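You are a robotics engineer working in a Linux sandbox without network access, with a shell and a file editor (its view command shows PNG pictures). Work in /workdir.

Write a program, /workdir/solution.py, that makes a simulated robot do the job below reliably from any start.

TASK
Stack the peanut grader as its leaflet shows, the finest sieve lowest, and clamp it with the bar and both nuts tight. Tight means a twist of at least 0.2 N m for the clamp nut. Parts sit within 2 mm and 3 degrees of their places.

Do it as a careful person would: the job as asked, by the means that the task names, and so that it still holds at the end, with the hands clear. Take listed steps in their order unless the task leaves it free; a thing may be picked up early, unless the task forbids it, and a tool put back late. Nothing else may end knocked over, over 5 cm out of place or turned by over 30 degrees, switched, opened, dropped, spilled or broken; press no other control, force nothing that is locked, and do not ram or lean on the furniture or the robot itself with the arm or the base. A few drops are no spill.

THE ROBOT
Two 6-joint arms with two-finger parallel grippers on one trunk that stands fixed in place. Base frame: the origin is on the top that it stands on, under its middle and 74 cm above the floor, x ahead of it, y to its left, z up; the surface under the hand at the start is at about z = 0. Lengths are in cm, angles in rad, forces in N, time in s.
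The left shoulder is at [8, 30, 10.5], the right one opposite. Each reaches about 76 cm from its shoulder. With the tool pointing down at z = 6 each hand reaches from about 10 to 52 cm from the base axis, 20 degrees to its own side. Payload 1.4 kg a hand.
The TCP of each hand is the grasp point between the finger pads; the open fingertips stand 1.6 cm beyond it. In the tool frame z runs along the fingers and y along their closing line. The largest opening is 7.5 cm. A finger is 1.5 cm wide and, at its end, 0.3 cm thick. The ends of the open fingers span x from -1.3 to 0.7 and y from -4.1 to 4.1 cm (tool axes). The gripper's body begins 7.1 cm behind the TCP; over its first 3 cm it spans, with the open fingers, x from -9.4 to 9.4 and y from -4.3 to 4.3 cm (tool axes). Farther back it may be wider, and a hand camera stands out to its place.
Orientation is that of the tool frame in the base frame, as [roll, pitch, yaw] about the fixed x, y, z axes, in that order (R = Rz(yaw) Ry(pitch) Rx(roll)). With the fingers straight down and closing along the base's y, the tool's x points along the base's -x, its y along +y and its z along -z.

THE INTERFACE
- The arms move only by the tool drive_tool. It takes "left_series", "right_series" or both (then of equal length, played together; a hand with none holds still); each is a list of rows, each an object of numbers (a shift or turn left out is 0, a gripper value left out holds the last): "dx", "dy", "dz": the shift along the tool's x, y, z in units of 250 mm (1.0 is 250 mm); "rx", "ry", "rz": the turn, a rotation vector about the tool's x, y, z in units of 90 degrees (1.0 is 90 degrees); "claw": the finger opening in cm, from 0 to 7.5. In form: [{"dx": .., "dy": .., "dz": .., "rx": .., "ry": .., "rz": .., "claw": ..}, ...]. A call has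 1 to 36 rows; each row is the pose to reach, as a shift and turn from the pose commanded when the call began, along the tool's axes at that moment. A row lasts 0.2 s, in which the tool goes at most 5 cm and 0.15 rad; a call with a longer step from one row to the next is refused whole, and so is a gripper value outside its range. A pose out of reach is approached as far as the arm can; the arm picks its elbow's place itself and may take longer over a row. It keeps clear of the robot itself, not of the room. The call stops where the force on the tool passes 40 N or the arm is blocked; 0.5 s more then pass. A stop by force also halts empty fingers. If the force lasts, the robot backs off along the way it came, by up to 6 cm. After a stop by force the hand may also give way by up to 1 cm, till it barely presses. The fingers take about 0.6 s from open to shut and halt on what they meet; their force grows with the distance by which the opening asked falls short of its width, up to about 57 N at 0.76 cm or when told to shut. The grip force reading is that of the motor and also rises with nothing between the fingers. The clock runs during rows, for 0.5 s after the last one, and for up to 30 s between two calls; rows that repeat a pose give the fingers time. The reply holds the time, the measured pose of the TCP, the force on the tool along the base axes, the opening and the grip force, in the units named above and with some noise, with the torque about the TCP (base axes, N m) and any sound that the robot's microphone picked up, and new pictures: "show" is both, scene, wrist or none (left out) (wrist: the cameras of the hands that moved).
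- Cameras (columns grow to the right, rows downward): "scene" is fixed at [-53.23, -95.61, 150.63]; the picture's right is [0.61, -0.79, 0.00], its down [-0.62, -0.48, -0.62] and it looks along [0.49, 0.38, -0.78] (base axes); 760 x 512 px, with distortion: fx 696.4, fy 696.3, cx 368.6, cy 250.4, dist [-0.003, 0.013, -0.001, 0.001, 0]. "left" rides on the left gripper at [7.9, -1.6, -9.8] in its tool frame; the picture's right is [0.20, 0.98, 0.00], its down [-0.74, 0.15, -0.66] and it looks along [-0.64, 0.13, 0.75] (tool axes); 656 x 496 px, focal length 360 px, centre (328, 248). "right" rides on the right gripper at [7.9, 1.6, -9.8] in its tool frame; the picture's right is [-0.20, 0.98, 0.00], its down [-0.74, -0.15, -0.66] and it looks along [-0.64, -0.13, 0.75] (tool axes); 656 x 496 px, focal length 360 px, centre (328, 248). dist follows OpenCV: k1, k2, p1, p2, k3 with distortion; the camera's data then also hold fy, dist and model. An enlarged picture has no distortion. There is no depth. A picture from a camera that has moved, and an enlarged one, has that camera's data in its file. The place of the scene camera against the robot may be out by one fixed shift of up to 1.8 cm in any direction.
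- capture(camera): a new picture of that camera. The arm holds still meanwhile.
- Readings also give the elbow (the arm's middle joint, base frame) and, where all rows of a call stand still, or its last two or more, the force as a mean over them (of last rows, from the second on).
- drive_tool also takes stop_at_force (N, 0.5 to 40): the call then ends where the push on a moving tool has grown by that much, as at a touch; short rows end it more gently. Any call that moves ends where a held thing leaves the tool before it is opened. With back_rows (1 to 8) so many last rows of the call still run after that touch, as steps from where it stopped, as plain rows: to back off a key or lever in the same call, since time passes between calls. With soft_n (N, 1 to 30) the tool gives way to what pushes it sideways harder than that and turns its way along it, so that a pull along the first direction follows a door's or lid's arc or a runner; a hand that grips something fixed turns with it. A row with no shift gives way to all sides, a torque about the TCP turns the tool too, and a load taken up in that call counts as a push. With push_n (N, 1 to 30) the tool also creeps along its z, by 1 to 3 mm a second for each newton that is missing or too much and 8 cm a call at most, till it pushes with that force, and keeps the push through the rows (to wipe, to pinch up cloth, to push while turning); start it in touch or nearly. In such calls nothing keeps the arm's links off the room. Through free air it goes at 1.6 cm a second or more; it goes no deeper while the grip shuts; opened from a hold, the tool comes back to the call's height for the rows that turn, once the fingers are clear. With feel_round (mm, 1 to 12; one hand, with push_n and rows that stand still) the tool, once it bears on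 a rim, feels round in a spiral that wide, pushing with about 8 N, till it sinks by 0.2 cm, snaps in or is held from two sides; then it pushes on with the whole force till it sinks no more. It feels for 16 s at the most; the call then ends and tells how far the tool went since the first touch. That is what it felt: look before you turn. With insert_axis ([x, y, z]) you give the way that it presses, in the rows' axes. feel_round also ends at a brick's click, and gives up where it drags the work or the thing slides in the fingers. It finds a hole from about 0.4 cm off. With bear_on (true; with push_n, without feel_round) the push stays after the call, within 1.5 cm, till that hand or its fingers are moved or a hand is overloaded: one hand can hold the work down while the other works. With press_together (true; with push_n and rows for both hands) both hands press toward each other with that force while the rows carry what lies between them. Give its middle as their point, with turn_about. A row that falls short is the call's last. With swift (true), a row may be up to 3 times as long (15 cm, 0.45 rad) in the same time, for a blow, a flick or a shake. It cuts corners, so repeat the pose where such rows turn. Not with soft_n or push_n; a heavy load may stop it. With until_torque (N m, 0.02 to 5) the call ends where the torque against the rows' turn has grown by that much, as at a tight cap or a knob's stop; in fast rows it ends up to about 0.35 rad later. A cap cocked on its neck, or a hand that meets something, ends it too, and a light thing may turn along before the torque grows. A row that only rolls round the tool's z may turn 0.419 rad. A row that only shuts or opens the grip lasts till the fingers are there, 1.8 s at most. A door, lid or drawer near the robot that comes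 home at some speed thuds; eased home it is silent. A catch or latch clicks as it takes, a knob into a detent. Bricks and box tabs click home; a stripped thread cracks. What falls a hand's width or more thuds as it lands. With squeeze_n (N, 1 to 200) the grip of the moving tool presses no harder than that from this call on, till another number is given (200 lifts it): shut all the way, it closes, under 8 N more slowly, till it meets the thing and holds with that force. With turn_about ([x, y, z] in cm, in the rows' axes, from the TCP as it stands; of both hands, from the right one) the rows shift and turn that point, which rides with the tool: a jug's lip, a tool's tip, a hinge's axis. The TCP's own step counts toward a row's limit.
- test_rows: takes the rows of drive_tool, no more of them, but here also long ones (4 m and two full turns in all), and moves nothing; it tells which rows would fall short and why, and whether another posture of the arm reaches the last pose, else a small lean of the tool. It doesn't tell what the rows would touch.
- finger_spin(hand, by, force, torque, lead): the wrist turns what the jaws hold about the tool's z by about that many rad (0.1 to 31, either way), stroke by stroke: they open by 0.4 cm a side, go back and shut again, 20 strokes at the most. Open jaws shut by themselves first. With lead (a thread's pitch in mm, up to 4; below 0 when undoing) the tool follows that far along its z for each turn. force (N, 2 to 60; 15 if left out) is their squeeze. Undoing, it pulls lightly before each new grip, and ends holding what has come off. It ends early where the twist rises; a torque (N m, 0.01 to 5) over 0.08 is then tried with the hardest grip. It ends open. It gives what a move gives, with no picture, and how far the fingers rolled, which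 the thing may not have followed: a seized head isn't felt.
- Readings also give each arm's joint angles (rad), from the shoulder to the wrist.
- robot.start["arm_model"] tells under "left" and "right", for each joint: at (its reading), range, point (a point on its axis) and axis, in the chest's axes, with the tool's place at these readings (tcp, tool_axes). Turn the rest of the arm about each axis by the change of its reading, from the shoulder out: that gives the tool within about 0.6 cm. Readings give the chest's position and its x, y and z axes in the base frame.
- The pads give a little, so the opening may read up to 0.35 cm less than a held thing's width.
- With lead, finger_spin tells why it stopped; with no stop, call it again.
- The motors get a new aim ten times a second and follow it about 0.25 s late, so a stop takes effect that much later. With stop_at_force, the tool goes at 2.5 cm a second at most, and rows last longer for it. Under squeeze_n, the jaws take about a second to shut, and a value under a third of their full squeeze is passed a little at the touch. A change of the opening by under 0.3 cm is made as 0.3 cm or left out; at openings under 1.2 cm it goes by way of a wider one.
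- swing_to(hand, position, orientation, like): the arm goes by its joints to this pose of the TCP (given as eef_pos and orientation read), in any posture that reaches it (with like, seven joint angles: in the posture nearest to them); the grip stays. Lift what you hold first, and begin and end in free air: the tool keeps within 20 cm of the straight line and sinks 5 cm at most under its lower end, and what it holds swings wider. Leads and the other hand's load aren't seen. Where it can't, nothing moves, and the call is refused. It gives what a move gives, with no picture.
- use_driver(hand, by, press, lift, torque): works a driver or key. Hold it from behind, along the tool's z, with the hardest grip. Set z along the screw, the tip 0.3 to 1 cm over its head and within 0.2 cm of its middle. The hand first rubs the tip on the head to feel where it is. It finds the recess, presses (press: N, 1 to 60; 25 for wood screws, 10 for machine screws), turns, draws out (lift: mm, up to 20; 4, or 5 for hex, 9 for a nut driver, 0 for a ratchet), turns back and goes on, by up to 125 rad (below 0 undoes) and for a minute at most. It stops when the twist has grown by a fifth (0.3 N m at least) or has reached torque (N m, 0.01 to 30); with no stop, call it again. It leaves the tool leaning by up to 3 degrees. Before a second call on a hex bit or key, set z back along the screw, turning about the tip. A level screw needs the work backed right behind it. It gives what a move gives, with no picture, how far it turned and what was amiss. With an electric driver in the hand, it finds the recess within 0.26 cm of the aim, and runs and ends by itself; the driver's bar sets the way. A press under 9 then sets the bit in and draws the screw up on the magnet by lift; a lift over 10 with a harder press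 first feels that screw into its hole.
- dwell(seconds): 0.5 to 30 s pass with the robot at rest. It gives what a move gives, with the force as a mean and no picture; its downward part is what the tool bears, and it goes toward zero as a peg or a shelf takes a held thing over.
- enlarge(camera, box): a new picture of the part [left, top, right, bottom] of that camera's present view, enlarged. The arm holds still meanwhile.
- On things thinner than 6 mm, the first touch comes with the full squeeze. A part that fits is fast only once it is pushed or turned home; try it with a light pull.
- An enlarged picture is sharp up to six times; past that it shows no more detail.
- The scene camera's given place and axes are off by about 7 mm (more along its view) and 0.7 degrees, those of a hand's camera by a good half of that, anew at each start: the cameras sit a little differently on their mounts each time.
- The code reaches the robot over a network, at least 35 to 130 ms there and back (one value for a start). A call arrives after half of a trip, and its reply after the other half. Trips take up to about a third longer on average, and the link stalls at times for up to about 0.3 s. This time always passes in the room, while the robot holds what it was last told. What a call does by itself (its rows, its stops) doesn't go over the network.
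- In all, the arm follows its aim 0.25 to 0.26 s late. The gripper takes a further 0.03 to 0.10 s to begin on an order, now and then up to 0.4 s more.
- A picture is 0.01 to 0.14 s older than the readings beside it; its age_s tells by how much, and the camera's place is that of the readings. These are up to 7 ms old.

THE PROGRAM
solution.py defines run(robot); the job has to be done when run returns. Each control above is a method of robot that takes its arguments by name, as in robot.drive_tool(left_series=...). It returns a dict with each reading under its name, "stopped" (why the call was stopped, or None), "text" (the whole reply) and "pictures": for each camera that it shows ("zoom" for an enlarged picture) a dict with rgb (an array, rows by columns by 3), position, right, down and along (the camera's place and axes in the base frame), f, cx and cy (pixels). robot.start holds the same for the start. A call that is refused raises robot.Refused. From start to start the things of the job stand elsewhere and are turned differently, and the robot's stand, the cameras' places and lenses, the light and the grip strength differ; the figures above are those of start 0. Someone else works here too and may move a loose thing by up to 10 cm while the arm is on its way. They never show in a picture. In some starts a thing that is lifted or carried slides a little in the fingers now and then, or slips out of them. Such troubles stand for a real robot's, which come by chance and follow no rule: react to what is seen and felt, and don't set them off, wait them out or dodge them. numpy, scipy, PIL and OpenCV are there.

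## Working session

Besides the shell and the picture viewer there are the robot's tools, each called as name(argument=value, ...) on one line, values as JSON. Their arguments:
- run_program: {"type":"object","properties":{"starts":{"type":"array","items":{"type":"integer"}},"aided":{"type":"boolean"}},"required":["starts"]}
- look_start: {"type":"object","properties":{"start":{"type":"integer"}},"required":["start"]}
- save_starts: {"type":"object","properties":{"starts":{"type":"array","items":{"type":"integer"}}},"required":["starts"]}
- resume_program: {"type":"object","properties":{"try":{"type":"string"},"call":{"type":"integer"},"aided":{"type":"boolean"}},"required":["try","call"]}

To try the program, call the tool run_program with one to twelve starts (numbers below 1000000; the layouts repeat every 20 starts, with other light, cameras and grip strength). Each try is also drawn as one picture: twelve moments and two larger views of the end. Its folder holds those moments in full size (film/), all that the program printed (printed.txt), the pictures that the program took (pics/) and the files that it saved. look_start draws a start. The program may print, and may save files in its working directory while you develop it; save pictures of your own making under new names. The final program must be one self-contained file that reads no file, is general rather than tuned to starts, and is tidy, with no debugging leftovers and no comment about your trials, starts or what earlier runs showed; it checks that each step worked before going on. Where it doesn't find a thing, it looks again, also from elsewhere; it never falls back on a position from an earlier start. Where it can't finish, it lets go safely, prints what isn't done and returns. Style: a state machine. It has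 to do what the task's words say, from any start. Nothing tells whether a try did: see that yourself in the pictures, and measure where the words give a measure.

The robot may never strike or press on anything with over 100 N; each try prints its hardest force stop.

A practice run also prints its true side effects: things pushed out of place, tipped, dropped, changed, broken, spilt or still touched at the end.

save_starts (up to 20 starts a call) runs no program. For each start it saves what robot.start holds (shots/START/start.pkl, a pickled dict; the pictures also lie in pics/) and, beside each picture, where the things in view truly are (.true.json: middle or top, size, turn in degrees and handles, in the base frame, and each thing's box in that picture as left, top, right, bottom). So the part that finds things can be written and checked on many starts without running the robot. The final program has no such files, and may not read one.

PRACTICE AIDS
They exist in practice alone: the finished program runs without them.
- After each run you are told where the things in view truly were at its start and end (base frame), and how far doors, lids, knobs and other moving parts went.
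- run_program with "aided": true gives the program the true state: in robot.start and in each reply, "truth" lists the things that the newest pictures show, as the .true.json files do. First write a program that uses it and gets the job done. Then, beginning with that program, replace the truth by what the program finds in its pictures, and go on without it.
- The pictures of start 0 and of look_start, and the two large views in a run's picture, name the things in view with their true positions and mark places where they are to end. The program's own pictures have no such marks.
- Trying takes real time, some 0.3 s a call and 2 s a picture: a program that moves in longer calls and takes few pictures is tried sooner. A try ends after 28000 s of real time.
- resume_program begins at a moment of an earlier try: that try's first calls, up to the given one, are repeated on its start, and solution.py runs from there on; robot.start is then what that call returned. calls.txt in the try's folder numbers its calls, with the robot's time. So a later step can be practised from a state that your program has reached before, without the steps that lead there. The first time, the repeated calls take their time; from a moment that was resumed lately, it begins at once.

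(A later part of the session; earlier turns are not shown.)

```bash
cd /workdir; grep -n "def nut_shape" -A22 src/20_shapes.py; grep -n "^NUT\|^PLATE\|^BAR_\|^POST\|^RING\|^LID\|^COLLAR\|^SHOULDER" src/20_shapes.py; grep -n "def stand_shape" -A22 src/20_shapes.py; grep -n "def lid_shape" -A14 src/20_shapes.py; sed -n '/^def locate/,/^def /p' src/50_vision.py
```

```text
139:def nut_shape():
140-    head = Tube(0.43, NUT_RADIUS, 0.4, NUT_HEIGHT)
141-    return Shape([head, Tube(0.43, 0.85, 0, 0.4)],
142-                 [circle(1.37, NUT_HEIGHT - 0.01, 28), circle(1.37, 0.41, 28), circle(0.83, 0, 16), circle(0.42, NUT_HEIGHT - 0.03, 10)],
143-                 [(head, 4)],
144-                 {"black": np.vstack([circle(0.9, NUT_HEIGHT, 10), circle(NUT_RADIUS, 0.9, 12), circle(1.1, 0.4, 10)]),
145-                  "not black": np.vstack([circle(2.2, 0, 12), circle(2.2, NUT_HEIGHT, 12)])},
146-                 np.column_stack([circle(0.7, 0.7, 6)[:, :3], np.full(6, 0.7)]), NUT_HEIGHT, NUT_RADIUS)
147-
148-
149-def stand_shape():
150-    posts = [Tube(0, 0.69, PLATE_TOP, SHOULDER, x) for x in (POST_X, -POST_X)]
151-    studs = [Tube(0, 0.39, SHOULDER, POST_TOP - 0.3, x) for x in (POST_X, -POST_X)]
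152-    edges = [rectangle(9.46, 6.21, PLATE_TOP - GRAZE, 30, 20), rectangle(9.46, 6.21, 0, 15, 10)]
153-    edges += [circle(radius, z, 32) for radius in (4.74, 5.24) for z in (PLATE_TOP, PLATE_TOP + COLLAR)]
154-    edges += [circle(radius, z, 10, x) for x in (POST_X, -POST_X)
155-              for radius, z in ((0.69, SHOULDER), (0.69, PLATE_TOP), (0.3, POST_TOP))]
156-    slate = [rectangle(8.6, 5.5, PLATE_TOP, 8, 5), circle(3.0, PLATE_TOP, 10)]
157-    return Shape([Box(9.46, 6.21, 0, PLATE_TOP - GRAZE), Tube(4.74, 5.24, 1.0, PLATE_TOP + COLLAR)] + posts + studs,
158-                 edges, [(post, 24) for post in posts] + [(stud, 4) for stud in studs],
159-                 {"slate": np.vstack(slate), "not slate": rectangle(10.6, 7.3, 0, 9, 6)},
160-                 None, POST_TOP, 11.4, False)
161-
5:POST_X, POST_TOP, SHOULDER, PLATE_TOP, COLLAR = 7.0, 20.3, 18.0, 1.4, 0.5
6:RING_HEIGHT, SKIRT, WALL_MIDDLE = 3.4, 0.65, 4.85
7:LID_HEIGHT, BAR_HEIGHT, NUT_HEIGHT, NUT_RADIUS = 2.8, 1.2, 1.4, 1.4
8:BAR_CORNERS = vector(*grid([-8.6, 8.6], [-1.2, 1.2], [0, BAR_HEIGHT]))
11:NUTS = ("first nut", "second nut")
149:def stand_shape():
150-    posts = [Tube(0, 0.69, PLATE_TOP, SHOULDER, x) for x in (POST_X, -POST_X)]
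151-    studs = [Tube(0, 0.39, SHOULDER, POST_TOP - 0.3, x) for x in (POST_X, -POST_X)]
152-    edges = [rectangle(9.46, 6.21, PLATE_TOP - GRAZE, 30, 20), rectangle(9.46, 6.21, 0, 15, 10)]
153-    edges += [circle(radius, z, 32) for radius in (4.74, 5.24) for z in (PLATE_TOP, PLATE_TOP + COLLAR)]
154-    edges += [circle(radius, z, 10, x) for x in (POST_X, -POST_X)
155-              for radius, z in ((0.69, SHOULDER), (0.69, PLATE_TOP), (0.3, POST_TOP))]
156-    slate = [rectangle(8.6, 5.5, PLATE_TOP, 8, 5), circle(3.0, PLATE_TOP, 10)]
157-    return Shape([Box(9.46, 6.21, 0, PLATE_TOP - GRAZE), Tube(4.74, 5.24, 1.0, PLATE_TOP + COLLAR)] + posts + studs,
158-                 edges, [(post, 24) for post in posts] + [(stud, 4) for stud in studs],
159-                 {"slate": np.vstack(slate), "not slate": rectangle(10.6, 7.3, 0, 9, 6)},
160-                 None, POST_TOP, 11.4, False)
161-
162-
163-def posts_shape():
164-    """The stand without its plate, for pictures that show only its upper part."""
165-    stand = stand_shape()
166-    edges = [circle(radius, z, 16, x) for x in (POST_X, -POST_X) for radius, z in ((0.69, SHOULDER), (0.3, POST_TOP))]
167-    return replace(stand, edges=edges, outlines=[(tube, count + 6) for tube, count in stand.outlines], spots={})
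168-
169-
170-def board_shape():
171-    return Shape([Box(*BOARD_HALF, 0, BOARD_TOP)],
118:def lid_shape():
119-    knob = Tube(0, 1.35, 1.0, LID_HEIGHT)
120-    return Shape([Tube(0, 5.0, SKIRT, 1.0), Tube(0, 4.6, 0, SKIRT), knob],
121-                 [circle(5.0, 1.0, 64), circle(1.35, LID_HEIGHT, 24), circle(1.35, 1.0, 24)], [(knob, 6)],
122-                 {"steel": np.vstack([circle(2.8, 1.0, 12), circle(4.2, 1.0, 16)]), "not steel": circle(5.9, 0, 20),
123-                  "black": np.vstack([circle(0.7, LID_HEIGHT, 8), circle(1.35, 1.9, 12)])},
124-                 rim_balls(0.5, 0.5), LID_HEIGHT, 5.0)
125-
126-
127-def bar_shape():
128-    holes = [circle(0.5, z, 16, x) for x in (POST_X, -POST_X) for z in (0, BAR_HEIGHT)]
129-    corners = [segment(low, high, 4) for low, high in BAR_CORNERS.reshape(4, 2, 3)]
130-    beyond = [segment([9.6 * x, 1.2 * y, BAR_HEIGHT], [13 * x, 1.2 * y, BAR_HEIGHT], 4) for x in (1, -1) for y in (1, -1)]
131-    return Shape([Box(8.6, 1.2, 0, BAR_HEIGHT)],
132-                 [rectangle(8.6, 1.2, BAR_HEIGHT, 16, 7), rectangle(8.6, 1.2, 0, 12, 7)] + holes + corners, [],
def locate(shot, scene, names, covariance, frame=None, shapes=SHAPES, rough=False):
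    """Find things near their places in the scene; covariance is that of the frame that they move with."""
    frame = scene[names[0]] if frame is None else frame
    overlay = Overlay(shot, scene, names, frame[:3, 3], shapes, cropped=names == ["bar"] and not rough)
    prior = np.linalg.inv(covariance)
    points, _, _, rates = overlay.project(np.zeros(6))
    inside = norm(shot.pixels(points) - shot.centre) < 1.3 * norm(shot.centre)
    if inside.sum() < 8:
        return Fit(np.zeros(6), covariance, frame=frame)
    metric = rates[inside].T @ rates[inside] / inside.sum()

    def worth(fit):
        return (fit.merit if rough else fit.closeness) - unlikeliness(fit.step, prior)

    steps = overlay.swarm(covariance, metric, 1.0) + ([] if rough else overlay.swarm(covariance, metric, 0.0))
    fit = max((overlay.polish(step, prior) for step in steps), key=worth)
    if not rough:
        fit = max([fit] + [overlay.polish(step, prior, (3, 2, 2)) for step in overlay.neighbours(fit.step, prior, metric)], key=worth)
    found = nudged(frame, fit.step)
    moved = scene | {name: found @ inverse(frame) @ scene[name] for name in names}
    last = Overlay(shot, moved, names, found[:3, 3], shapes)
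    last.points = apply(pose(frame[:3, :3] @ found[:3, :3].T, np.zeros(3)), last.points)
    last.tangents, last.pivot = last.tangents @ found[:3, :3] @ frame[:3, :3].T, overlay.pivot
    fit = last.polish(fit.step, prior, (3, 2, 2))
    fit.frame, fit.mistaken = nudged(frame, fit.step), last.is_other_ring(names[0], fit.step)
    return fit


def attitudes(name, tumbled=False):
```

```bash
cd /workdir; ls; ls src; wc -l src/*; cat build.sh; cat dev_driver.py
```

```text
__pycache__
build.sh
dev_driver.py
final_041.py
lib
main.py
pics
runs
shots
solution.py
src
src_bak_028
src_bak_032
src_bak_032b
src_bak_035
src_bak_037
src_bak_039
src_bak_040
start0
view
00_head.py
10_geometry.py
20_shapes.py
30_world.py
40_plans.py
50_vision.py
60_arm.py
70_eyes.py
80_job.py
90_run.py
    17 src/00_head.py
   215 src/10_geometry.py
   205 src/20_shapes.py
   171 src/30_world.py
   307 src/40_plans.py
   362 src/50_vision.py
   232 src/60_arm.py
   298 src/70_eyes.py
   679 src/80_job.py
     2 src/90_run.py
  2488 total
#!/bin/bash
cd /workdir; python - <<'P'
import glob
open('main.py','w').write('\n\n\n'.join(open(f).read().strip('\n') for f in sorted(glob.glob('src/[0-9]*.py')))+'\n')
P
import sys; sys.path.insert(0,'/workdir/lib')
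from dev import *
def run(robot):
    drive(robot,lambda job,name: job.troubles>8 or time.time()-T0>5400 or sum(job.setbacks.values())>16,which(robot))
```

```bash
cd /workdir; cat src/70_eyes*
```

```text
# ---------------------------------------------------------------------------------------------------
# Finding and measuring things

VIEWS = 3


def is_sound(fit, matched=0.45, seen=0.2):
    return fit.matched > matched and fit.seen > seen and fit.evidence > 0.55 * fit.seen and not fit.mistaken


def is_there(fit, seen=0.2, matched=0.72):
    """Whether a thing is where it was expected; if its edges fit well, colours that it mirrors do not count against it."""
    is_sharp = fit.matched > matched and fit.seen > seen and fit.sharpness > 0.4 * fit.seen
    return is_sound(fit, seen=seen) or is_sharp and not fit.mistaken


def best_of(fits):
    return max((fit for fit in fits if fit is not None), key=lambda fit: fit.merit, default=None)


def closest_of(fits):
    return max(fits, key=lambda fit: fit.closeness)


class Eyes:
    """Keeps the world's things up to date from the three cameras."""

    def __init__(self, robot, world):
        self.robot, self.world = robot, world
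        self.calibration = Calibration(world)
        picture = robot.start["pictures"]["scene"]
        self.scene_camera, self.scene_gains = camera_pose(picture), white_balance(picture["rgb"])

    def without_robot(self, shot):
        """Blank the arms in a shot; a hand's own gripper is blanked already."""
        for arm in self.world.arms.values():
            links, gripper = arm_balls(arm.hand, arm.joints + arm.offsets, arm.opening)
            shot.blank_balls(links if arm is shot.arm else np.vstack([links, gripper]))
        return shot

    def overview(self, count=2):
        """The work area from the scene camera, put together from count by count enlarged pictures."""
        whole = self.robot.start["pictures"]["scene"]
        size = np.array(whole["rgb"].shape[1::-1])
        middle, half = self.area()
        corners = np.column_stack(grid(*np.transpose([middle - half, middle + half]), [0, 5]))
        pixels = np.clip(Shot(whole, self.scene_camera, self.scene_gains).pixels(corners), 0, size)
        span = size * np.clip((np.ptp(pixels, axis=0) / size).max(), 0.4, 1)
        first, tile = np.clip((pixels.min(0) + pixels.max(0) - span) / 2, 0, size - span), span / count
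        tiles = [[self.robot.enlarge(camera="scene", box=np.r_[corner, corner + tile].tolist())["pictures"]["zoom"]
                  for corner in (first + tile * [column, row] for column in range(count))] for row in range(count)]
        rgb = np.vstack([np.hstack([picture["rgb"] for picture in row]) for row in tiles])
        return self.without_robot(Shot(tiles[0][0] | {"rgb": rgb}, self.scene_camera, self.scene_gains))

    def area(self):
        """The middle and the half sides of the rectangle in which things may lie."""
        if "board" not in self.world.things:
            return WORK_MIDDLE, WORK_HALF
        return np.array([WORK_MIDDLE[0], self.world.things["board"][1, 3]]), np.array([WORK_HALF[0], 49.0])

    def recall(self, shots):
        """The shots, with their cameras where the calibration now puts them."""
        for shot in shots:
            shot.camera = self.calibration.camera(shot, self.calibration.state)
        return shots

    def calibrate_mount(self, arm, picture):
        shapes = {"fingers": finger_shape(arm.opening)}
        shot = arm.shot(picture, masked=False)
        fit = locate(shot, {"fingers": arm.tool}, ["fingers"], spread(0.45, 0.45, 0.7, 0.7), shapes=shapes)
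        if fit.matched > 0.5:
            self.calibration.observe(shot, lambda state: self.calibration.tool(shot, state), fit)

    def find_stand(self, shots):
        """Find the stand anywhere in the shots, and learn from all that show it."""
        fits = {}
        for shot in shots:
            guesses = scan([shot], "stand", WORK_MIDDLE + [4, 0], (14, 35), BOARD_TOP, 3)
            fits[shot] = best_of(self.fit_stand(shot, {"stand": guess}) for guess in guesses)
        shots = sorted((shot for shot in shots if fits[shot] is not None), key=lambda shot: -fits[shot].merit)
        if not shots or not is_sound(fits[shots[0]], 0.55, 0.4):
            raise Trouble("the stand is not in sight")
        frame = fits[shots[0]].frame
        self.world.things["stand"] = flat(*frame[:2, 3], BOARD_TOP, bearing(frame[:3, 0]))
        self.calibration.reset_stand(frame, 5.0, 8 * DEG)
        for shot in shots:
            self.learn_stand(*self.recall([shot]), may_have_moved=False)

    def fit_stand(self, shot, scene):
        """Fit the stand, with what is built on it, from a rough guess."""
        names, fits = list(scene), []
        for doubt in (spread(1.5, 1.2, 2.5, 5), spread(0.7, 0.7, 2, 3)):
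            fits.append(locate(shot, scene | self.carried(shot.arm), names, doubt))
            scene = {name: fits[-1].frame @ inverse(scene["stand"]) @ scene[name] for name in names}
        return best_of(fits)

    def see_stand(self, shot, bare):
        """Fit the stand, bare or with what is built on it, where it is expected."""
        scene = self.world.things | self.carried(shot.arm)
        names = [name for name in ["stand"] + self.world.built * (not bare)
                 if name not in NUTS and shot.shows(apply(scene[name], SHAPES[name].edges[0][:, :3])).mean() > 0.2]
        if "stand" not in names:
            scene["posts"], names = scene.pop("stand"), ["posts"] + names
        doubt = 2 * self.calibration.doubt(shot) + spread(0.1, 0.05, 0.2, 0.4)
        fit = locate(shot, scene, names, doubt)
        if fit.matched < 0.7 and fit.seen > 0.2:
            wider = locate(shot, scene, names, 4 * doubt)
            return wider if wider.closeness > fit.closeness + 0.1 and wider.matched > max(fit.matched, 0.55) else fit
        return fit

    def seek_stand(self, shot, may_have_moved):
        """Look for the stand all round the place where it was thought to be."""
        things, calibration = self.world.things, self.calibration
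        stand, fits = things["stand"], []
        for guess in [stand] + scan([shot], "stand", stand[:2, 3], (14, 14), BOARD_TOP):
            guess = flat(*guess[:3, 3], bearing(stand[:3, 0]) + wrap(offset(stand, guess)[5], np.pi))
            fits.append(self.fit_stand(shot, {name: guess @ inverse(stand) @ things[name] for name in ["stand"] + self.world.built}))
        fit = best_of(fits)
        if not is_sound(fit, 0.55):
            return None
        step = offset(stand, fit.frame)
        if step @ np.linalg.solve(calibration.doubt(shot) + fit.covariance, step) > 30:
            if not (may_have_moved and is_sound(fit, 0.6, 0.3)):
                return None
            calibration.reset_stand(fit.frame, 3.0, 5 * DEG)
        return fit

    def learn_stand(self, shot, seek=True, may_have_moved=True, bare=False):
        """Take the stand from a hand camera's shot; gives its pose as that shot shows it, or None."""
        fit = self.see_stand(shot, bare)
        if not is_there(fit, 0.1, 0.52):
            fit = self.seek_stand(shot, may_have_moved) if seek or fit.seen > 0.35 else None
        if fit is None:
            return None
        arm, mount = shot.arm, shot.arm.mount
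        self.calibration.observe(shot, self.calibration.stand, fit)
        if arm.load is not None:
            arm.load.frame = arm.mount @ inverse(mount) @ arm.load.frame
        old, shot.camera = shot.camera, self.calibration.camera(shot, self.calibration.state)
        return shot.camera @ inverse(old) @ fit.frame

    def find_board(self, shots):
        """Find the board under the stand, and fit it in one shot after another."""
        things = self.world.things
        guesses = scan(self.recall(shots), "board", things["stand"][:2, 3], (14, 21), 0.0, 1)
        if not guesses:
            raise Trouble("the board is not in sight")
        things["board"], doubt = guesses[0], spread(1.5, 0.01, 0.01, 1.5)
        for shot in shots[::-1]:
            fit = locate(shot, things, ["board"], doubt + spread(0.2, 0.15, 0.15, 0.3))
            if is_sound(fit, 0.4, 0.03):
                things["board"], doubt = flat(*fit.frame[:2, 3], 0, bearing(fit.frame[:3, 0])), fit.covariance

    def align_scene_camera(self, shot):
        """Correct the scene camera's pose by board and stand, which the hands have measured; gives whether that worked."""
        for doubt in (spread(1.5, 1.5, 0.9, 0.9), spread(0.6, 0.6, 0.3, 0.3)):
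            fit = locate(shot, self.world.things, ["board", "stand"], doubt, shot.camera)
            if is_sound(fit, 0.3):
                self.scene_camera = shot.camera = shot.camera @ inverse(fit.frame) @ shot.camera
        return is_sound(fit, 0.3)

    @staticmethod
    def carried(arm):
        return {} if arm.load is None else {arm.load.name: arm.tool @ arm.load.frame}

    def resting(self, name, frame, doubt=1.5):
        """The poses in which a thing may lie at about this place: flat, or leaning on the board's edge."""
        shape, board = SHAPES[name], self.world.things["board"]
        gap = edge_gap(board, frame[:3, 3])
        overlap = (edge_gap(board, apply(frame, shape.balls[:, :3])) + shape.balls[:, 3]).max()
        x, y, yaw = *frame[:2, 3], bearing(frame[:3, 0])
        poses = [flat(x, y, BOARD_TOP if gap > -1 else 0, yaw)]
        if overlap > -0.3 * doubt and gap < doubt and name not in NUTS:
            within = apply(inverse(board), frame[:3, 3])[:2]
            axis = (BOARD_HALF - np.abs(within)).argmin()
            out = board[:3, axis] * np.sign(within[axis])
            out = out if shape.round else frame[:3, 0] * np.sign(out @ frame[:3, 0])
            poses.append(pose(upright(UP + out / shape.radius) @ turn(2, yaw), [x, y, 0.95]))
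        return poses

    def verify(self, name, frame, shots, doubt):
        """Fit a guess in the shots that show it best; the scores are those of all these shots together."""
        shape, scene = SHAPES[name], self.world.things
        clear = {shot: clarity(shot, apply(frame, shape.balls[:, :3])).mean() for shot in shots}
        views = sorted((shot for shot in shots if clear[shot] > 0.05), key=lambda shot: -clear[shot])[:VIEWS]
        fits = []
        for shot in views[:1] + views:
            pivot = pose(frame[:3, :3], centre_of(name, frame))
            fit = locate(shot, scene | {name: frame}, [name], doubt, pivot, rough=True)
            fit.frame = fit.frame @ inverse(pivot) @ frame
            if not fits or is_sound(fit) and fit.merit > best_of(fits).merit:
                frame = fit.frame
            fits.append(fit)
            doubt = np.minimum(doubt, spread(0.2 + 0.04 * shape.radius, 0.3, 4, 4))
        if not fits:
            return Fit(np.zeros(6), doubt, frame=frame)
        best, shares = best_of(fits[1:]), np.array([fit.seen for fit in fits[1:]]) + 1e-6
        matched = np.average([fit.matched for fit in fits[1:]], weights=shares)
        evidence = sum(fit.evidence for fit in fits[1:]) / shares.sum() * shares.max()
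        mistaken = np.average([fit.mistaken for fit in fits[1:]], weights=shares) > 0.4
        return replace(best, evidence=evidence, matched=matched, seen=shares.max(), mistaken=mistaken)

    def search(self, name, shots, middle, half, heights=None):
        """The best fit of a loose part that lies flat, or in any way at one of some heights; or None."""
        shape = SHAPES[name]
        if heights is None:
            guesses = [(frame, spread(0.2 + 0.1 * shape.radius, 0.2, 1 + 3 * (slant(frame) > 0), 0.01 if shape.round else 4))
                       for guess in scan(shots, name, middle, half, 0.0, 6, world=self.world) for frame in self.resting(name, guess)]
        else:
            guesses = [(frame, spread(0.2 * shape.radius, 0.2 * shape.radius, 10, 10))
                       for z in heights for frame in scan(shots, name, middle, half, z, 10, True, self.world)]
        fits = [self.verify(name, frame, shots, doubt) for frame, doubt in guesses]
        least = 0.5 if heights is None or name in NUTS else 0.6
        fits = [fit for fit in fits if is_sound(fit, least, 0.3) and fit.evidence > 1.05 * fit.seen
                and self.world.is_open(name, fit.frame) and (name in NUTS or slant(fit.frame) < TUMBLED)]
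        return max(fits, key=lambda fit: fit.merit / (fit.seen + 0.3), default=None)

    def spot(self, name, shots, middle, half, heights=(0.0,)):
        """Search shots for a loose part and note its place; gives whether it was found."""
        self.world.things.pop(name, None)
        fit = self.search(name, shots, middle, half)
        if fit is None or name in NUTS and fit.matched < 0.68:
            fit = best_of([fit, self.search(name, shots, middle, half, heights)])
        if fit is not None:
            self.world.things[name] = fit.frame
        return fit is not None

    def review(self, shot):
        """Follow up loose parts that the shot no longer shows in their places; gives whether any had moved."""
        things, moved = self.world.things, False
        for name in PARTS:
            if name in self.world.built or name not in things or things[name][2, 3] > 2 * BOARD_TOP:
                continue
            old = locate(shot, things, [name], spread(0.7, 0.3, 1, 0.01 if SHAPES[name].round else 3), rough=True)
            if old.seen > 0.5 and not is_sound(old, 0.6):
                new = self.search(name, [shot], things[name][:2, 3], (14, 14))
                if new is not None and is_sound(new, 0.6) and new.merit > old.merit + 0.6:
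                    things[name], moved = new.frame, True
        return moved

    def measure(self, name, shot):
        """A close look at a part before it is gripped; gives whether it is there."""
        things, shape = self.world.things, SHAPES[name]
        frame = things[name]
        yaw = 0.01 if shape.round and slant(frame) < TUMBLED else 4

        def near(guess):
            return locate(shot, things | {name: guess}, [name], spread(0.7, 0.3, 1 if slant(guess) < 2 * DEG else 4, yaw))

        fit = near(frame)
        if frame[2, 3] < 2 * BOARD_TOP and slant(frame) < TUMBLED and edge_gap(things["board"], frame[:3, 3]) < shape.radius + 1:
            rests = self.resting(name, fit.frame, 0.6) if is_sound(fit, 0.55) else self.resting(name, frame)
            plausible = [fit] if slant(fit.frame) < 4 * DEG or len(rests) > 1 else []
            fit = best_of([near(rest) for rest in rests] + plausible)
        is_plain = is_sound(fit, 0.55, 0.4) or name == "bar" and is_sound(fit, 0.75, 0.25)
        if not is_plain:
            fit = best_of([fit, locate(shot, things, [name], spread(1.3, 0.8, 7, yaw))])
        if name in NUTS and not is_sound(fit, 0.8, 0.4):
            fit = best_of([fit, self.search(name, [shot], frame[:2, 3], (7, 7), [0.0])])
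        if not (is_plain or is_sound(fit, 0.45, 0.3)):
            return False
        things[name] = fit.frame
        return True

    def in_hand(self, arm, shot):
        """Measure how the load lies in the fingers, allowing for more and more slip; gives whether it was seen there."""
        name = arm.load.name
        tool = shot.camera @ inverse(arm.mount)
        frame = tool @ clamped(arm.load)
        grip = pose(frame[:3, :3], apply(tool, np.array([0, 0, 0.8])))
        axes = np.kron(np.eye(2), tool[:3, :3])
        fits = []

        def end_on(fit):
            """Seen end on, the bar's edges fall onto each other and match far too well."""
            eye = apply(inverse(fit.frame @ inverse(grip) @ frame), shot.camera[:3, 3])
            return name == "bar" and -0.4 < eye[2] < BAR_HEIGHT + 0.4

        for scale in (0.3, 1, 2, 4, 5, 6, 7)[not arm.load.measured:]:
            slide = 0.1 if name == "bar" or name in NUTS else 0.15
            slack = np.array([slide, 0.02, slide, 0.4 * DEG, 2 * DEG, 0.4 * DEG]) * scale + [0, 0.02, 0, 0.4 * DEG, 0, 0.4 * DEG]
            fits.append(locate(shot, self.world.things | {name: frame}, [name], axes @ np.diag(slack ** 2) @ axes.T, grip))
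            fit = max(fits, key=lambda fit: fit.closeness - 0.3 * norm(fit.step[:3]) - end_on(fit))
            if is_there(fit) and fit.matched > (0.88 if scale < 1 else 0.8 if scale < 4 else 0.65):
                break
        if is_there(fit):
            arm.load = Load(name, inverse(tool) @ fit.frame @ inverse(grip) @ frame, True)
        return is_there(fit)

    def placed(self, name, shot, stand, expected):
        """A part's pose on the stand, in the stand's axes, from a shot that shows the stand at that pose; or None."""
        change = stand @ inverse(self.world.things["stand"])
        scene = {other: change @ frame for other, frame in self.world.things.items()} | {name: stand @ expected}
        yaw = 0.01 if SHAPES[name].round else 2
        fit = locate(shot, scene, [name], spread(0.2, 0.2, 1.5, yaw))
        if not is_sound(fit, 0.7):
            fit = closest_of([fit, locate(shot, scene, [name], spread(0.6, 0.6, 5, 3 * yaw))])
        return inverse(stand) @ fit.frame if is_there(fit) else None
```

```bash
cd /workdir; cat src/80_job* | head -380
```

```text
# ---------------------------------------------------------------------------------------------------
# The job, as a state machine: each state is a method that gives the next state

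NESTING, NEST_PLAY = RING_HEIGHT - SKIRT, 0.11
NUT_SEAT, BAR_HOVER = SHOULDER + BAR_HEIGHT, 1.6
NUT_SQUEEZES = (30, 42, SQUEEZE)
SLIP_TWIST, TIGHT_TWIST, LEAST_TWIST = 0.16, 0.36, 0.27
MOST_TROUBLES, MOST_SETBACKS, MOST_STROKES = 30, 20, 280
WIDTHS = {"lid": (2.2, 3.0), "bar": (1.9, 2.7), **{name: (2.2, 3.1) for name in NUTS},
          **{name: (0.12, 0.9) for name in STACK[:-1]}}


@dataclass
class Spin:
    """How the turning of a nut stands.

    Idles are the twists read at the ends of easy strokes; drift is how the nut seems to move along a stroke.
    """
    stroke: Stroke
    idles: list = None
    nut: np.ndarray = None
    drift: np.ndarray = None
    count: int = 0
    slips: int = 0


class Job:
    def __init__(self, robot):
        self.robot = robot
        commands = {}
        self.world = World({hand: Arm(robot, hand, commands) for hand in SIDE})
        self.eyes = Eyes(robot, self.world)
        self.shots = []
        self.name = None
        self.plan = None
        self.tight = []
        self.setbacks = {}
        self.stops = {}
        self.failures = []
        self.calibrated = False
        self.target = None
        self.trouble = None
        self.troubles = 0
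        self.last_seen = None
        self.spin = None
        self.strokes = 0

    def work(self):
        state = self.lift_hands
        while state is not None:
            try:
                state = state()
            except (Trouble, self.robot.Refused) as trouble:
                self.trouble, state = trouble, self.recover

    # ----- shared moves

    def travel(self, arm, goal, want=2.5):
        self.make_way(arm)
        arm.follow(self.world.route(arm, goal, want))

    def is_parked(self, arm):
        return norm(offset(arm.tool, rest_pose(self.world, arm))[:3]) < 6

    def park(self, arm):
        if not self.is_parked(arm):
            arm.follow(self.world.route(arm, rest_pose(self.world, arm), 3.0))

    def park_both(self):
        for arm in sorted(self.world.arms.values(), key=lambda arm: abs(arm.tool[1, 3])):
            self.park(arm)

    def make_way(self, arm):
        for other in self.world.arms.values():
            if other is not arm:
                self.park(other)

    def view(self, arm, target, nearest, farthest, merit):
        """Take a picture of a point from the pose that merit likes best; None if the arm can't see it."""
        self.make_way(arm)
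        tools = view_poses(self.world, arm, target, nearest, farthest, arm.opening)
        if len(tools) == 0:
            return None
        self.travel(arm, tools[np.argmax(merit(tools))], 3.0)
        return self.eyes.without_robot(arm.look())

    def sweep(self, middle, half, count, shots=(), z=BOARD_TOP):
        """Pictures of a rectangle from the hands' cameras that make up for what the shots at hand lack."""
        places = vector(*grid(*(np.linspace(centre - reach, centre + reach, 15) for centre, reach in zip(middle, half))), z)
        self.park_both()
        taken = []
        for arm, tool in plan_sweep(self.world, places, shots, count):
            self.travel(arm, tool, 3.0)
            taken.append(self.eyes.without_robot(arm.look()))
        return taken

    # ----- getting to know the place

    def lift_hands(self):
        """Raise the hands straight up till they are above the posts; they turn and lean as the wrists' ranges need it."""
        for arm in self.world.arms.values():
            self.eyes.calibrate_mount(arm, self.robot.start["pictures"][arm.hand])
            x, y, z, heading, lean, roll = to_params(arm.tool)
            heights = np.linspace(z, max(z, 28.0), 12)
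            headings = heading + ramp(heights, 13, 25) * wrap(bearing(arm.tool[:3, 3] - arm_base(arm.hand)) - heading)
            arm.open(2.0)
            arm.follow(from_params(vector(x, y, heights, headings, np.maximum(lean, (heights - 13) * 2.5 * DEG), roll)))
        return self.survey

    def survey(self):
        """Look round from above for the stand and the board."""
        self.shots = self.sweep(WORK_MIDDLE, (13, 42), 6)
        self.eyes.find_stand(self.shots)
        self.eyes.find_board(self.shots)
        return self.calibrate

    def calibrate(self):
        """Let each hand's camera see the stand from several sides, till its joint offsets are known."""
        things = self.world.things
        for arm in self.world.arms.values():
            used = []

            def merit(tools):
                joints = joints_for(arm.hand, tools)
                fresh = np.min([norm(joints - old) for old in used] + [np.full(len(tools), 1.3)], axis=0)
                return fresh - 0.15 * norm(joints - arm.joints) - 9 * (len(used) < 1) * (tools[:, 2, 3] < 24)

            for _ in range(9):
                shot = self.view(arm, things["stand"][:3, 3] + 4 * UP, 22, 38, merit)
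                if shot is not None and self.eyes.learn_stand(shot) is not None:
                    used.append(shot.joints)
                    self.shots.append(shot)
                if len(used) == 4:
                    break
            else:
                raise Trouble(f"the {arm.hand} camera does not find the stand")
        self.calibrated = True
        return self.take_stock

    def take_stock(self):
        """Find the board exactly, and every part, in the pictures so far and in some that fill their gaps."""
        eyes = self.eyes
        shots = eyes.recall(self.shots)
        shots += self.sweep(self.world.things["board"][:2, 3] - [4, 0], BOARD_HALF[::-1] + 5, 6, shots)
        self.park_both()
        eyes.find_board(shots)
        eyes.align_scene_camera(eyes.overview())
        for name in SIEVES + ("lid", "pan", "bar") + NUTS:
            eyes.spot(name, shots, *eyes.area())
        self.shots = []
        return self.choose

    # ----- picking a part up

    def choose(self):
        """Take up the first piece of the job that is not done yet."""
        for self.name in PARTS:
            if self.name not in self.world.built:
                self.park_both()
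                self.eyes.review(self.eyes.overview(1))
                return self.reach if self.name in self.world.things else self.find
            if self.name in NUTS and self.name not in self.tight:
                return self.take_nut
        return self.finish

    def find(self):
        """Look for the part round the place where it was last, on top of the stack, then everywhere."""
        world, eyes, name = self.world, self.eyes, self.name
        self.park_both()
        world.things.pop(name, None)
        areas = [(*eyes.area(), 10, BOARD_TOP, [0.0, 2.0])]
        if self.last_seen is not None:
            areas.insert(0, (self.last_seen[:2], (14, 14), 3, BOARD_TOP, [0.0, 2.0]))
        for top in [part for part in world.built if part not in NUTS][-1:]:
            x, y, z = world.things[top][:3, 3]
            heights = [z - BOARD_TOP + above for above in [SHAPES[top].height] + [1.0] * (top == "lid")]
            was_there = self.last_seen is not None and self.last_seen[2] > z and norm(self.last_seen[:2] - [x, y]) < 10
            areas.insert(0 if was_there else 1, ((x, y), (7, 7), 3, z + SHAPES[top].height, heights))
        self.last_seen, shots = None, []
        for middle, half, count, z, heights in areas:
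            shots += self.sweep(middle, half, count, shots, z)
            for other in PARTS if z == BOARD_TOP else ():
                if other not in world.things and other != name:
                    eyes.spot(other, shots, middle, half)
            if eyes.spot(name, shots, middle, half, heights):
                return self.reach
        world.empty_places = []
        raise Trouble(f"the {name} is nowhere to be seen")

    def seats(self):
        """The poses in which the part may end, in the stand's axes."""
        things, name = self.world.things, self.name
        if name in STACK:
            level = STACK.index(name)
            below = apply(inverse(things["stand"]), things[STACK[level - 1] if level else "stand"][:3, 3])
            return [flat(*nearest_within(np.zeros(2), below[:2], 0.8 * NEST_PLAY), PLATE_TOP + NESTING * level)]
        if name == "bar":
            return [flat(0, 0, SHOULDER)]
        taken = [apply(inverse(things["stand"]), things[nut][:3, 3])[0] for nut in NUTS if nut in self.world.built]
        return [flat(x, 0, NUT_SEAT) for x in (POST_X, -POST_X) if all(x * other < 0 for other in taken)]

    def grip(self):
        plan = self.plan
        frame, heading = self.world.things[plan.name], plan.heading
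        if slant(frame) > TUMBLED:
            return tumbled_grip(frame, heading, plan.lean)
        if plan.name == "bar":
            headings = headings_for("bar", frame, 5)
            heading = headings[np.abs(wrap(headings - heading)).argmin()]
        return grip_pose(plan.name, frame, heading, plan.lean, plan.side)

    def reach(self):
        """Choose a grip, go above it and look whether the part lies as thought."""
        world, name = self.world, self.name
        stand, thought = world.things["stand"], world.things[name]
        self.park_both()
        world.things[name] = shifted(thought, world.sinking(name) * UP)
        if slant(thought) < TUMBLED:
            toll = 0.3 + 0.25 * self.stops.get(name, 0) ** 2
            plan = plan_transfer(world, name, [stand @ seat for seat in self.seats()], toll, self.failures)
        elif name in NUTS:
            plan = plan_righting(world, name)
        else:
            raise Trouble(f"the {name} has fallen over")
        self.plan, plan.goal = plan, inverse(stand) @ plan.goal
        plan.arm.open(grip_opening(name))
        self.travel(plan.arm, shifted(self.grip(), descent(name, plan.lean)[0]))
        shot = plan.arm.look()
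        if not self.eyes.measure(name, shot):
            world.empty_places.append((name, centre_of(name, thought)))
            self.note_setback()
            return self.reach if self.eyes.spot(name, [shot], thought[:2, 3], (14, 14)) else self.find
        self.eyes.review(shot)
        frame = world.things[name]
        way_in = shifted(self.grip(), descent(name, plan.lean) + world.sinking(name) * UP)
        rooms = world.clearance(plan.arm, way_in, grip_opening(name), touch=world.bearers(frame) | {name})
        if norm(frame[:3, 3] - thought[:3, 3]) > 1.5 or frame[:3, 2] @ thought[:3, 2] < np.cos(20 * DEG) or rooms.min() < 0:
            self.note_setback()
            return self.reach
        return self.grasp

    def grasp(self):
        """Close the fingers on the part, lift it and see how it lies in them."""
        world, name, arm = self.world, self.name, self.plan.arm
        grip = self.grip()
        above = shifted(grip, descent(name, self.plan.lean)[1])
        arm.line(above)
        arm.settle(above, 0.15, 2)
        if not self.eyes.measure(name, arm.look()) or norm(offset(grip, self.grip())[:3]) > 1:
            raise Trouble(f"the {name} has moved")
        grip = self.grip()
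        arm.follow(through(arm.tool, shifted(grip, np.outer([2.4, 0.3, 0], UP)), 0.8))
        arm.shut(NUT_SQUEEZES[0] if name in NUTS else SQUEEZE)
        if not self.holds(arm):
            raise Trouble(f"the fingers missed the {name}")
        arm.load = Load(name, inverse(grip) @ world.things.pop(name))
        arm.line(shifted(arm.tool, (HOVER - 2) * UP))
        if not (self.holds(arm) and self.eyes.in_hand(arm, arm.look())):
            raise Trouble(f"the {name} is not in the hand")
        return self.carry

    def holds(self, arm):
        least, most = WIDTHS[self.name]
        return least < arm.opening < most

    # ----- putting it in its place

    def seat_tool(self, stand):
        return tool_for(self.plan.arm.load, stand @ self.plan.goal, self.plan.hold)

    def sight(self, sure=True):
        """Measure load and stand in one picture; gives the step from the load to its goal."""
        arm = self.plan.arm
        shot = arm.look()
        if not (self.holds(arm) and self.eyes.in_hand(arm, shot)):
            raise Trouble(f"the {self.name} is not in the hand")
        stand = self.eyes.learn_stand(shot, sure)
        if stand is None and sure:
            raise Trouble("the stand is out of sight")
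        self.target = self.seat_tool(self.world.things["stand"] if stand is None else stand)
        return offset(arm.tool @ arm.load.frame, self.target @ arm.load.frame)

    def carry(self):
        """Bring the part to where its way in begins."""
        world, plan, arm = self.world, self.plan, self.plan.arm
        stand = world.things["stand"]
        goal = stand @ plan.goal
        way = goal[:3, 3] - (arm.tool @ arm.load.frame)[:3, 3]
        if plan.final and plan.name in STACK and norm(way[:2]) < 1.5 and way[2] > -5:
            plan.hold = inverse(goal) @ shifted(arm.tool, way)
            return self.align
        if plan.final and plan.name in NUTS:
            stroke = best_stroke(world, [arm], [plan.lean], shifted(goal, UP))
            self.spin, plan.hold = Spin(stroke), inverse(goal) @ stroke.tools(goal)[0]
        self.target = self.seat_tool(stand)
        shifts = approach(plan.name, arm.hand, self.target, plan.side, stand) if plan.final else np.outer([2.5, 0], UP)
        self.travel(arm, shifted(self.target, shifts[0]), 2.0)
        if not plan.final and plan.goal[2, 3] < SHOULDER / 2:
            return self.set_down
        self.sight(sure=False)
        if plan.final and plan.name in STACK:
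            arm.line(shifted(self.target, shifts[1]))
            self.sight(sure=False)
            arm.follow(through(arm.tool, shifted(self.target, shifts[2:-2]), 1.5))
        return self.align

    def gap(self):
        """How far above its goal the load first meets something."""
        if not self.plan.final:
            return 0.0
        return COLLAR if self.name == "pan" else SKIRT if self.name in STACK else POST_TOP - self.plan.goal[2, 3]

    def standing(self, error):
        """How far above its goal the load's highest side stands, given the step that would take it there."""
        return min(SHAPES[self.name].radius, POST_X) * norm(error[3:5]) - error[2]

    @staticmethod
    def astray(error):
        """How far at most the bar's holes are from the studs, given the step that would take it to its goal."""
        return norm([norm(error[:2]), POST_X * error[5]]) + 0.4 * min(norm(error[:2]), POST_X * abs(error[5]))

    def align(self):
        """Hover just above the goal till the picture shows the part square over it, or the bar beside it."""
        arm, name = self.plan.arm, self.name
        on_studs = self.plan.final and name not in STACK
        hover, tolerance = (self.gap() + 0.45) * UP, 0.08 if on_studs else 0.12
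        if on_studs and name == "bar":
            hover, tolerance = (self.gap() + BAR_HOVER) * UP + beside(arm.hand, self.target), 0.3
        for attempt in range(7):
            error = self.sight(sure=name != "bar") + np.r_[hover, 0, 0, 0]
            if norm(error[:2]) < tolerance + 0.015 * attempt and abs(error[2]) < 0.25 and norm(error[3:]) < (1.2 + 0.4 * attempt) * DEG:
                break
            if norm(error[:3]) > 0.4:
                arm.line(shifted(self.target, hover), 0.6)
            arm.settle(shifted(self.target, hover), 0.05, 5)
        return self.lower if not on_studs else self.thread if name == "bar" else self.start_nut

    def lower(self):
        """Bring the part down onto its seat and check that it got there."""
        arm = self.plan.arm
        arm.line(shifted(self.target, -0.35 * UP), 0.3, free=False)
        self.eyes.calibration.loosen(0.05, 0.3 * DEG)
        if self.plan.final:
            self.plan.goal = flat(0, 0, self.plan.goal[2, 3])
        error = self.sight()
        if self.standing(error) > max(0.3, self.gap() - 0.12):
            return self.try_again(error)
        if self.name in STACK[1:] and norm(error[:2]) > 0.1:
            return self.centre
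        arm.relax()
        return self.release

    def centre(self):
        """Hold a part that has gone in just off its seat, and bring it onto the stand's axis."""
        arm = self.plan.arm
        arm.line(shifted(self.target, 0.2 * UP), 0.3, free=False)
        for _ in range(2):
            arm.settle(shifted(self.target, 0.2 * UP), 0.05, 5)
            error = self.sight()
            if norm(error[:2]) < 0.09 and error[2] > -0.4:
                break
        return self.release if error[2] > -0.45 else self.try_again(error)

    def try_again(self, error):
        """Lift a part that did not go in clear of its seat."""
        self.note_setback()
        rise = self.gap() + 1.2 + error[2] + SHAPES[self.name].radius * norm(error[3:5])
        self.plan.arm.line(shifted(self.plan.arm.tool, max(rise, 1.2) * UP), 0.5)
        self.plan.troubles += 1
        if self.plan.troubles > 4:
            raise Trouble(f"the {self.name} does not go in")
        return self.align

    def thread(self):
        """Press the bar lightly onto the studs' tips; till it sinks, slide it lengthwise, which the picture tells least well."""
        arm, gap = self.plan.arm, self.gap()
        arm.line(shifted(self.target, (gap + BAR_HOVER) * UP), 0.6)
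        for height in (1.1, 0.5, 0.5, 0.5):
            arm.settle(shifted(self.target, (gap + height) * UP), 0.05, 6)
            error = self.sight(sure=False)
```

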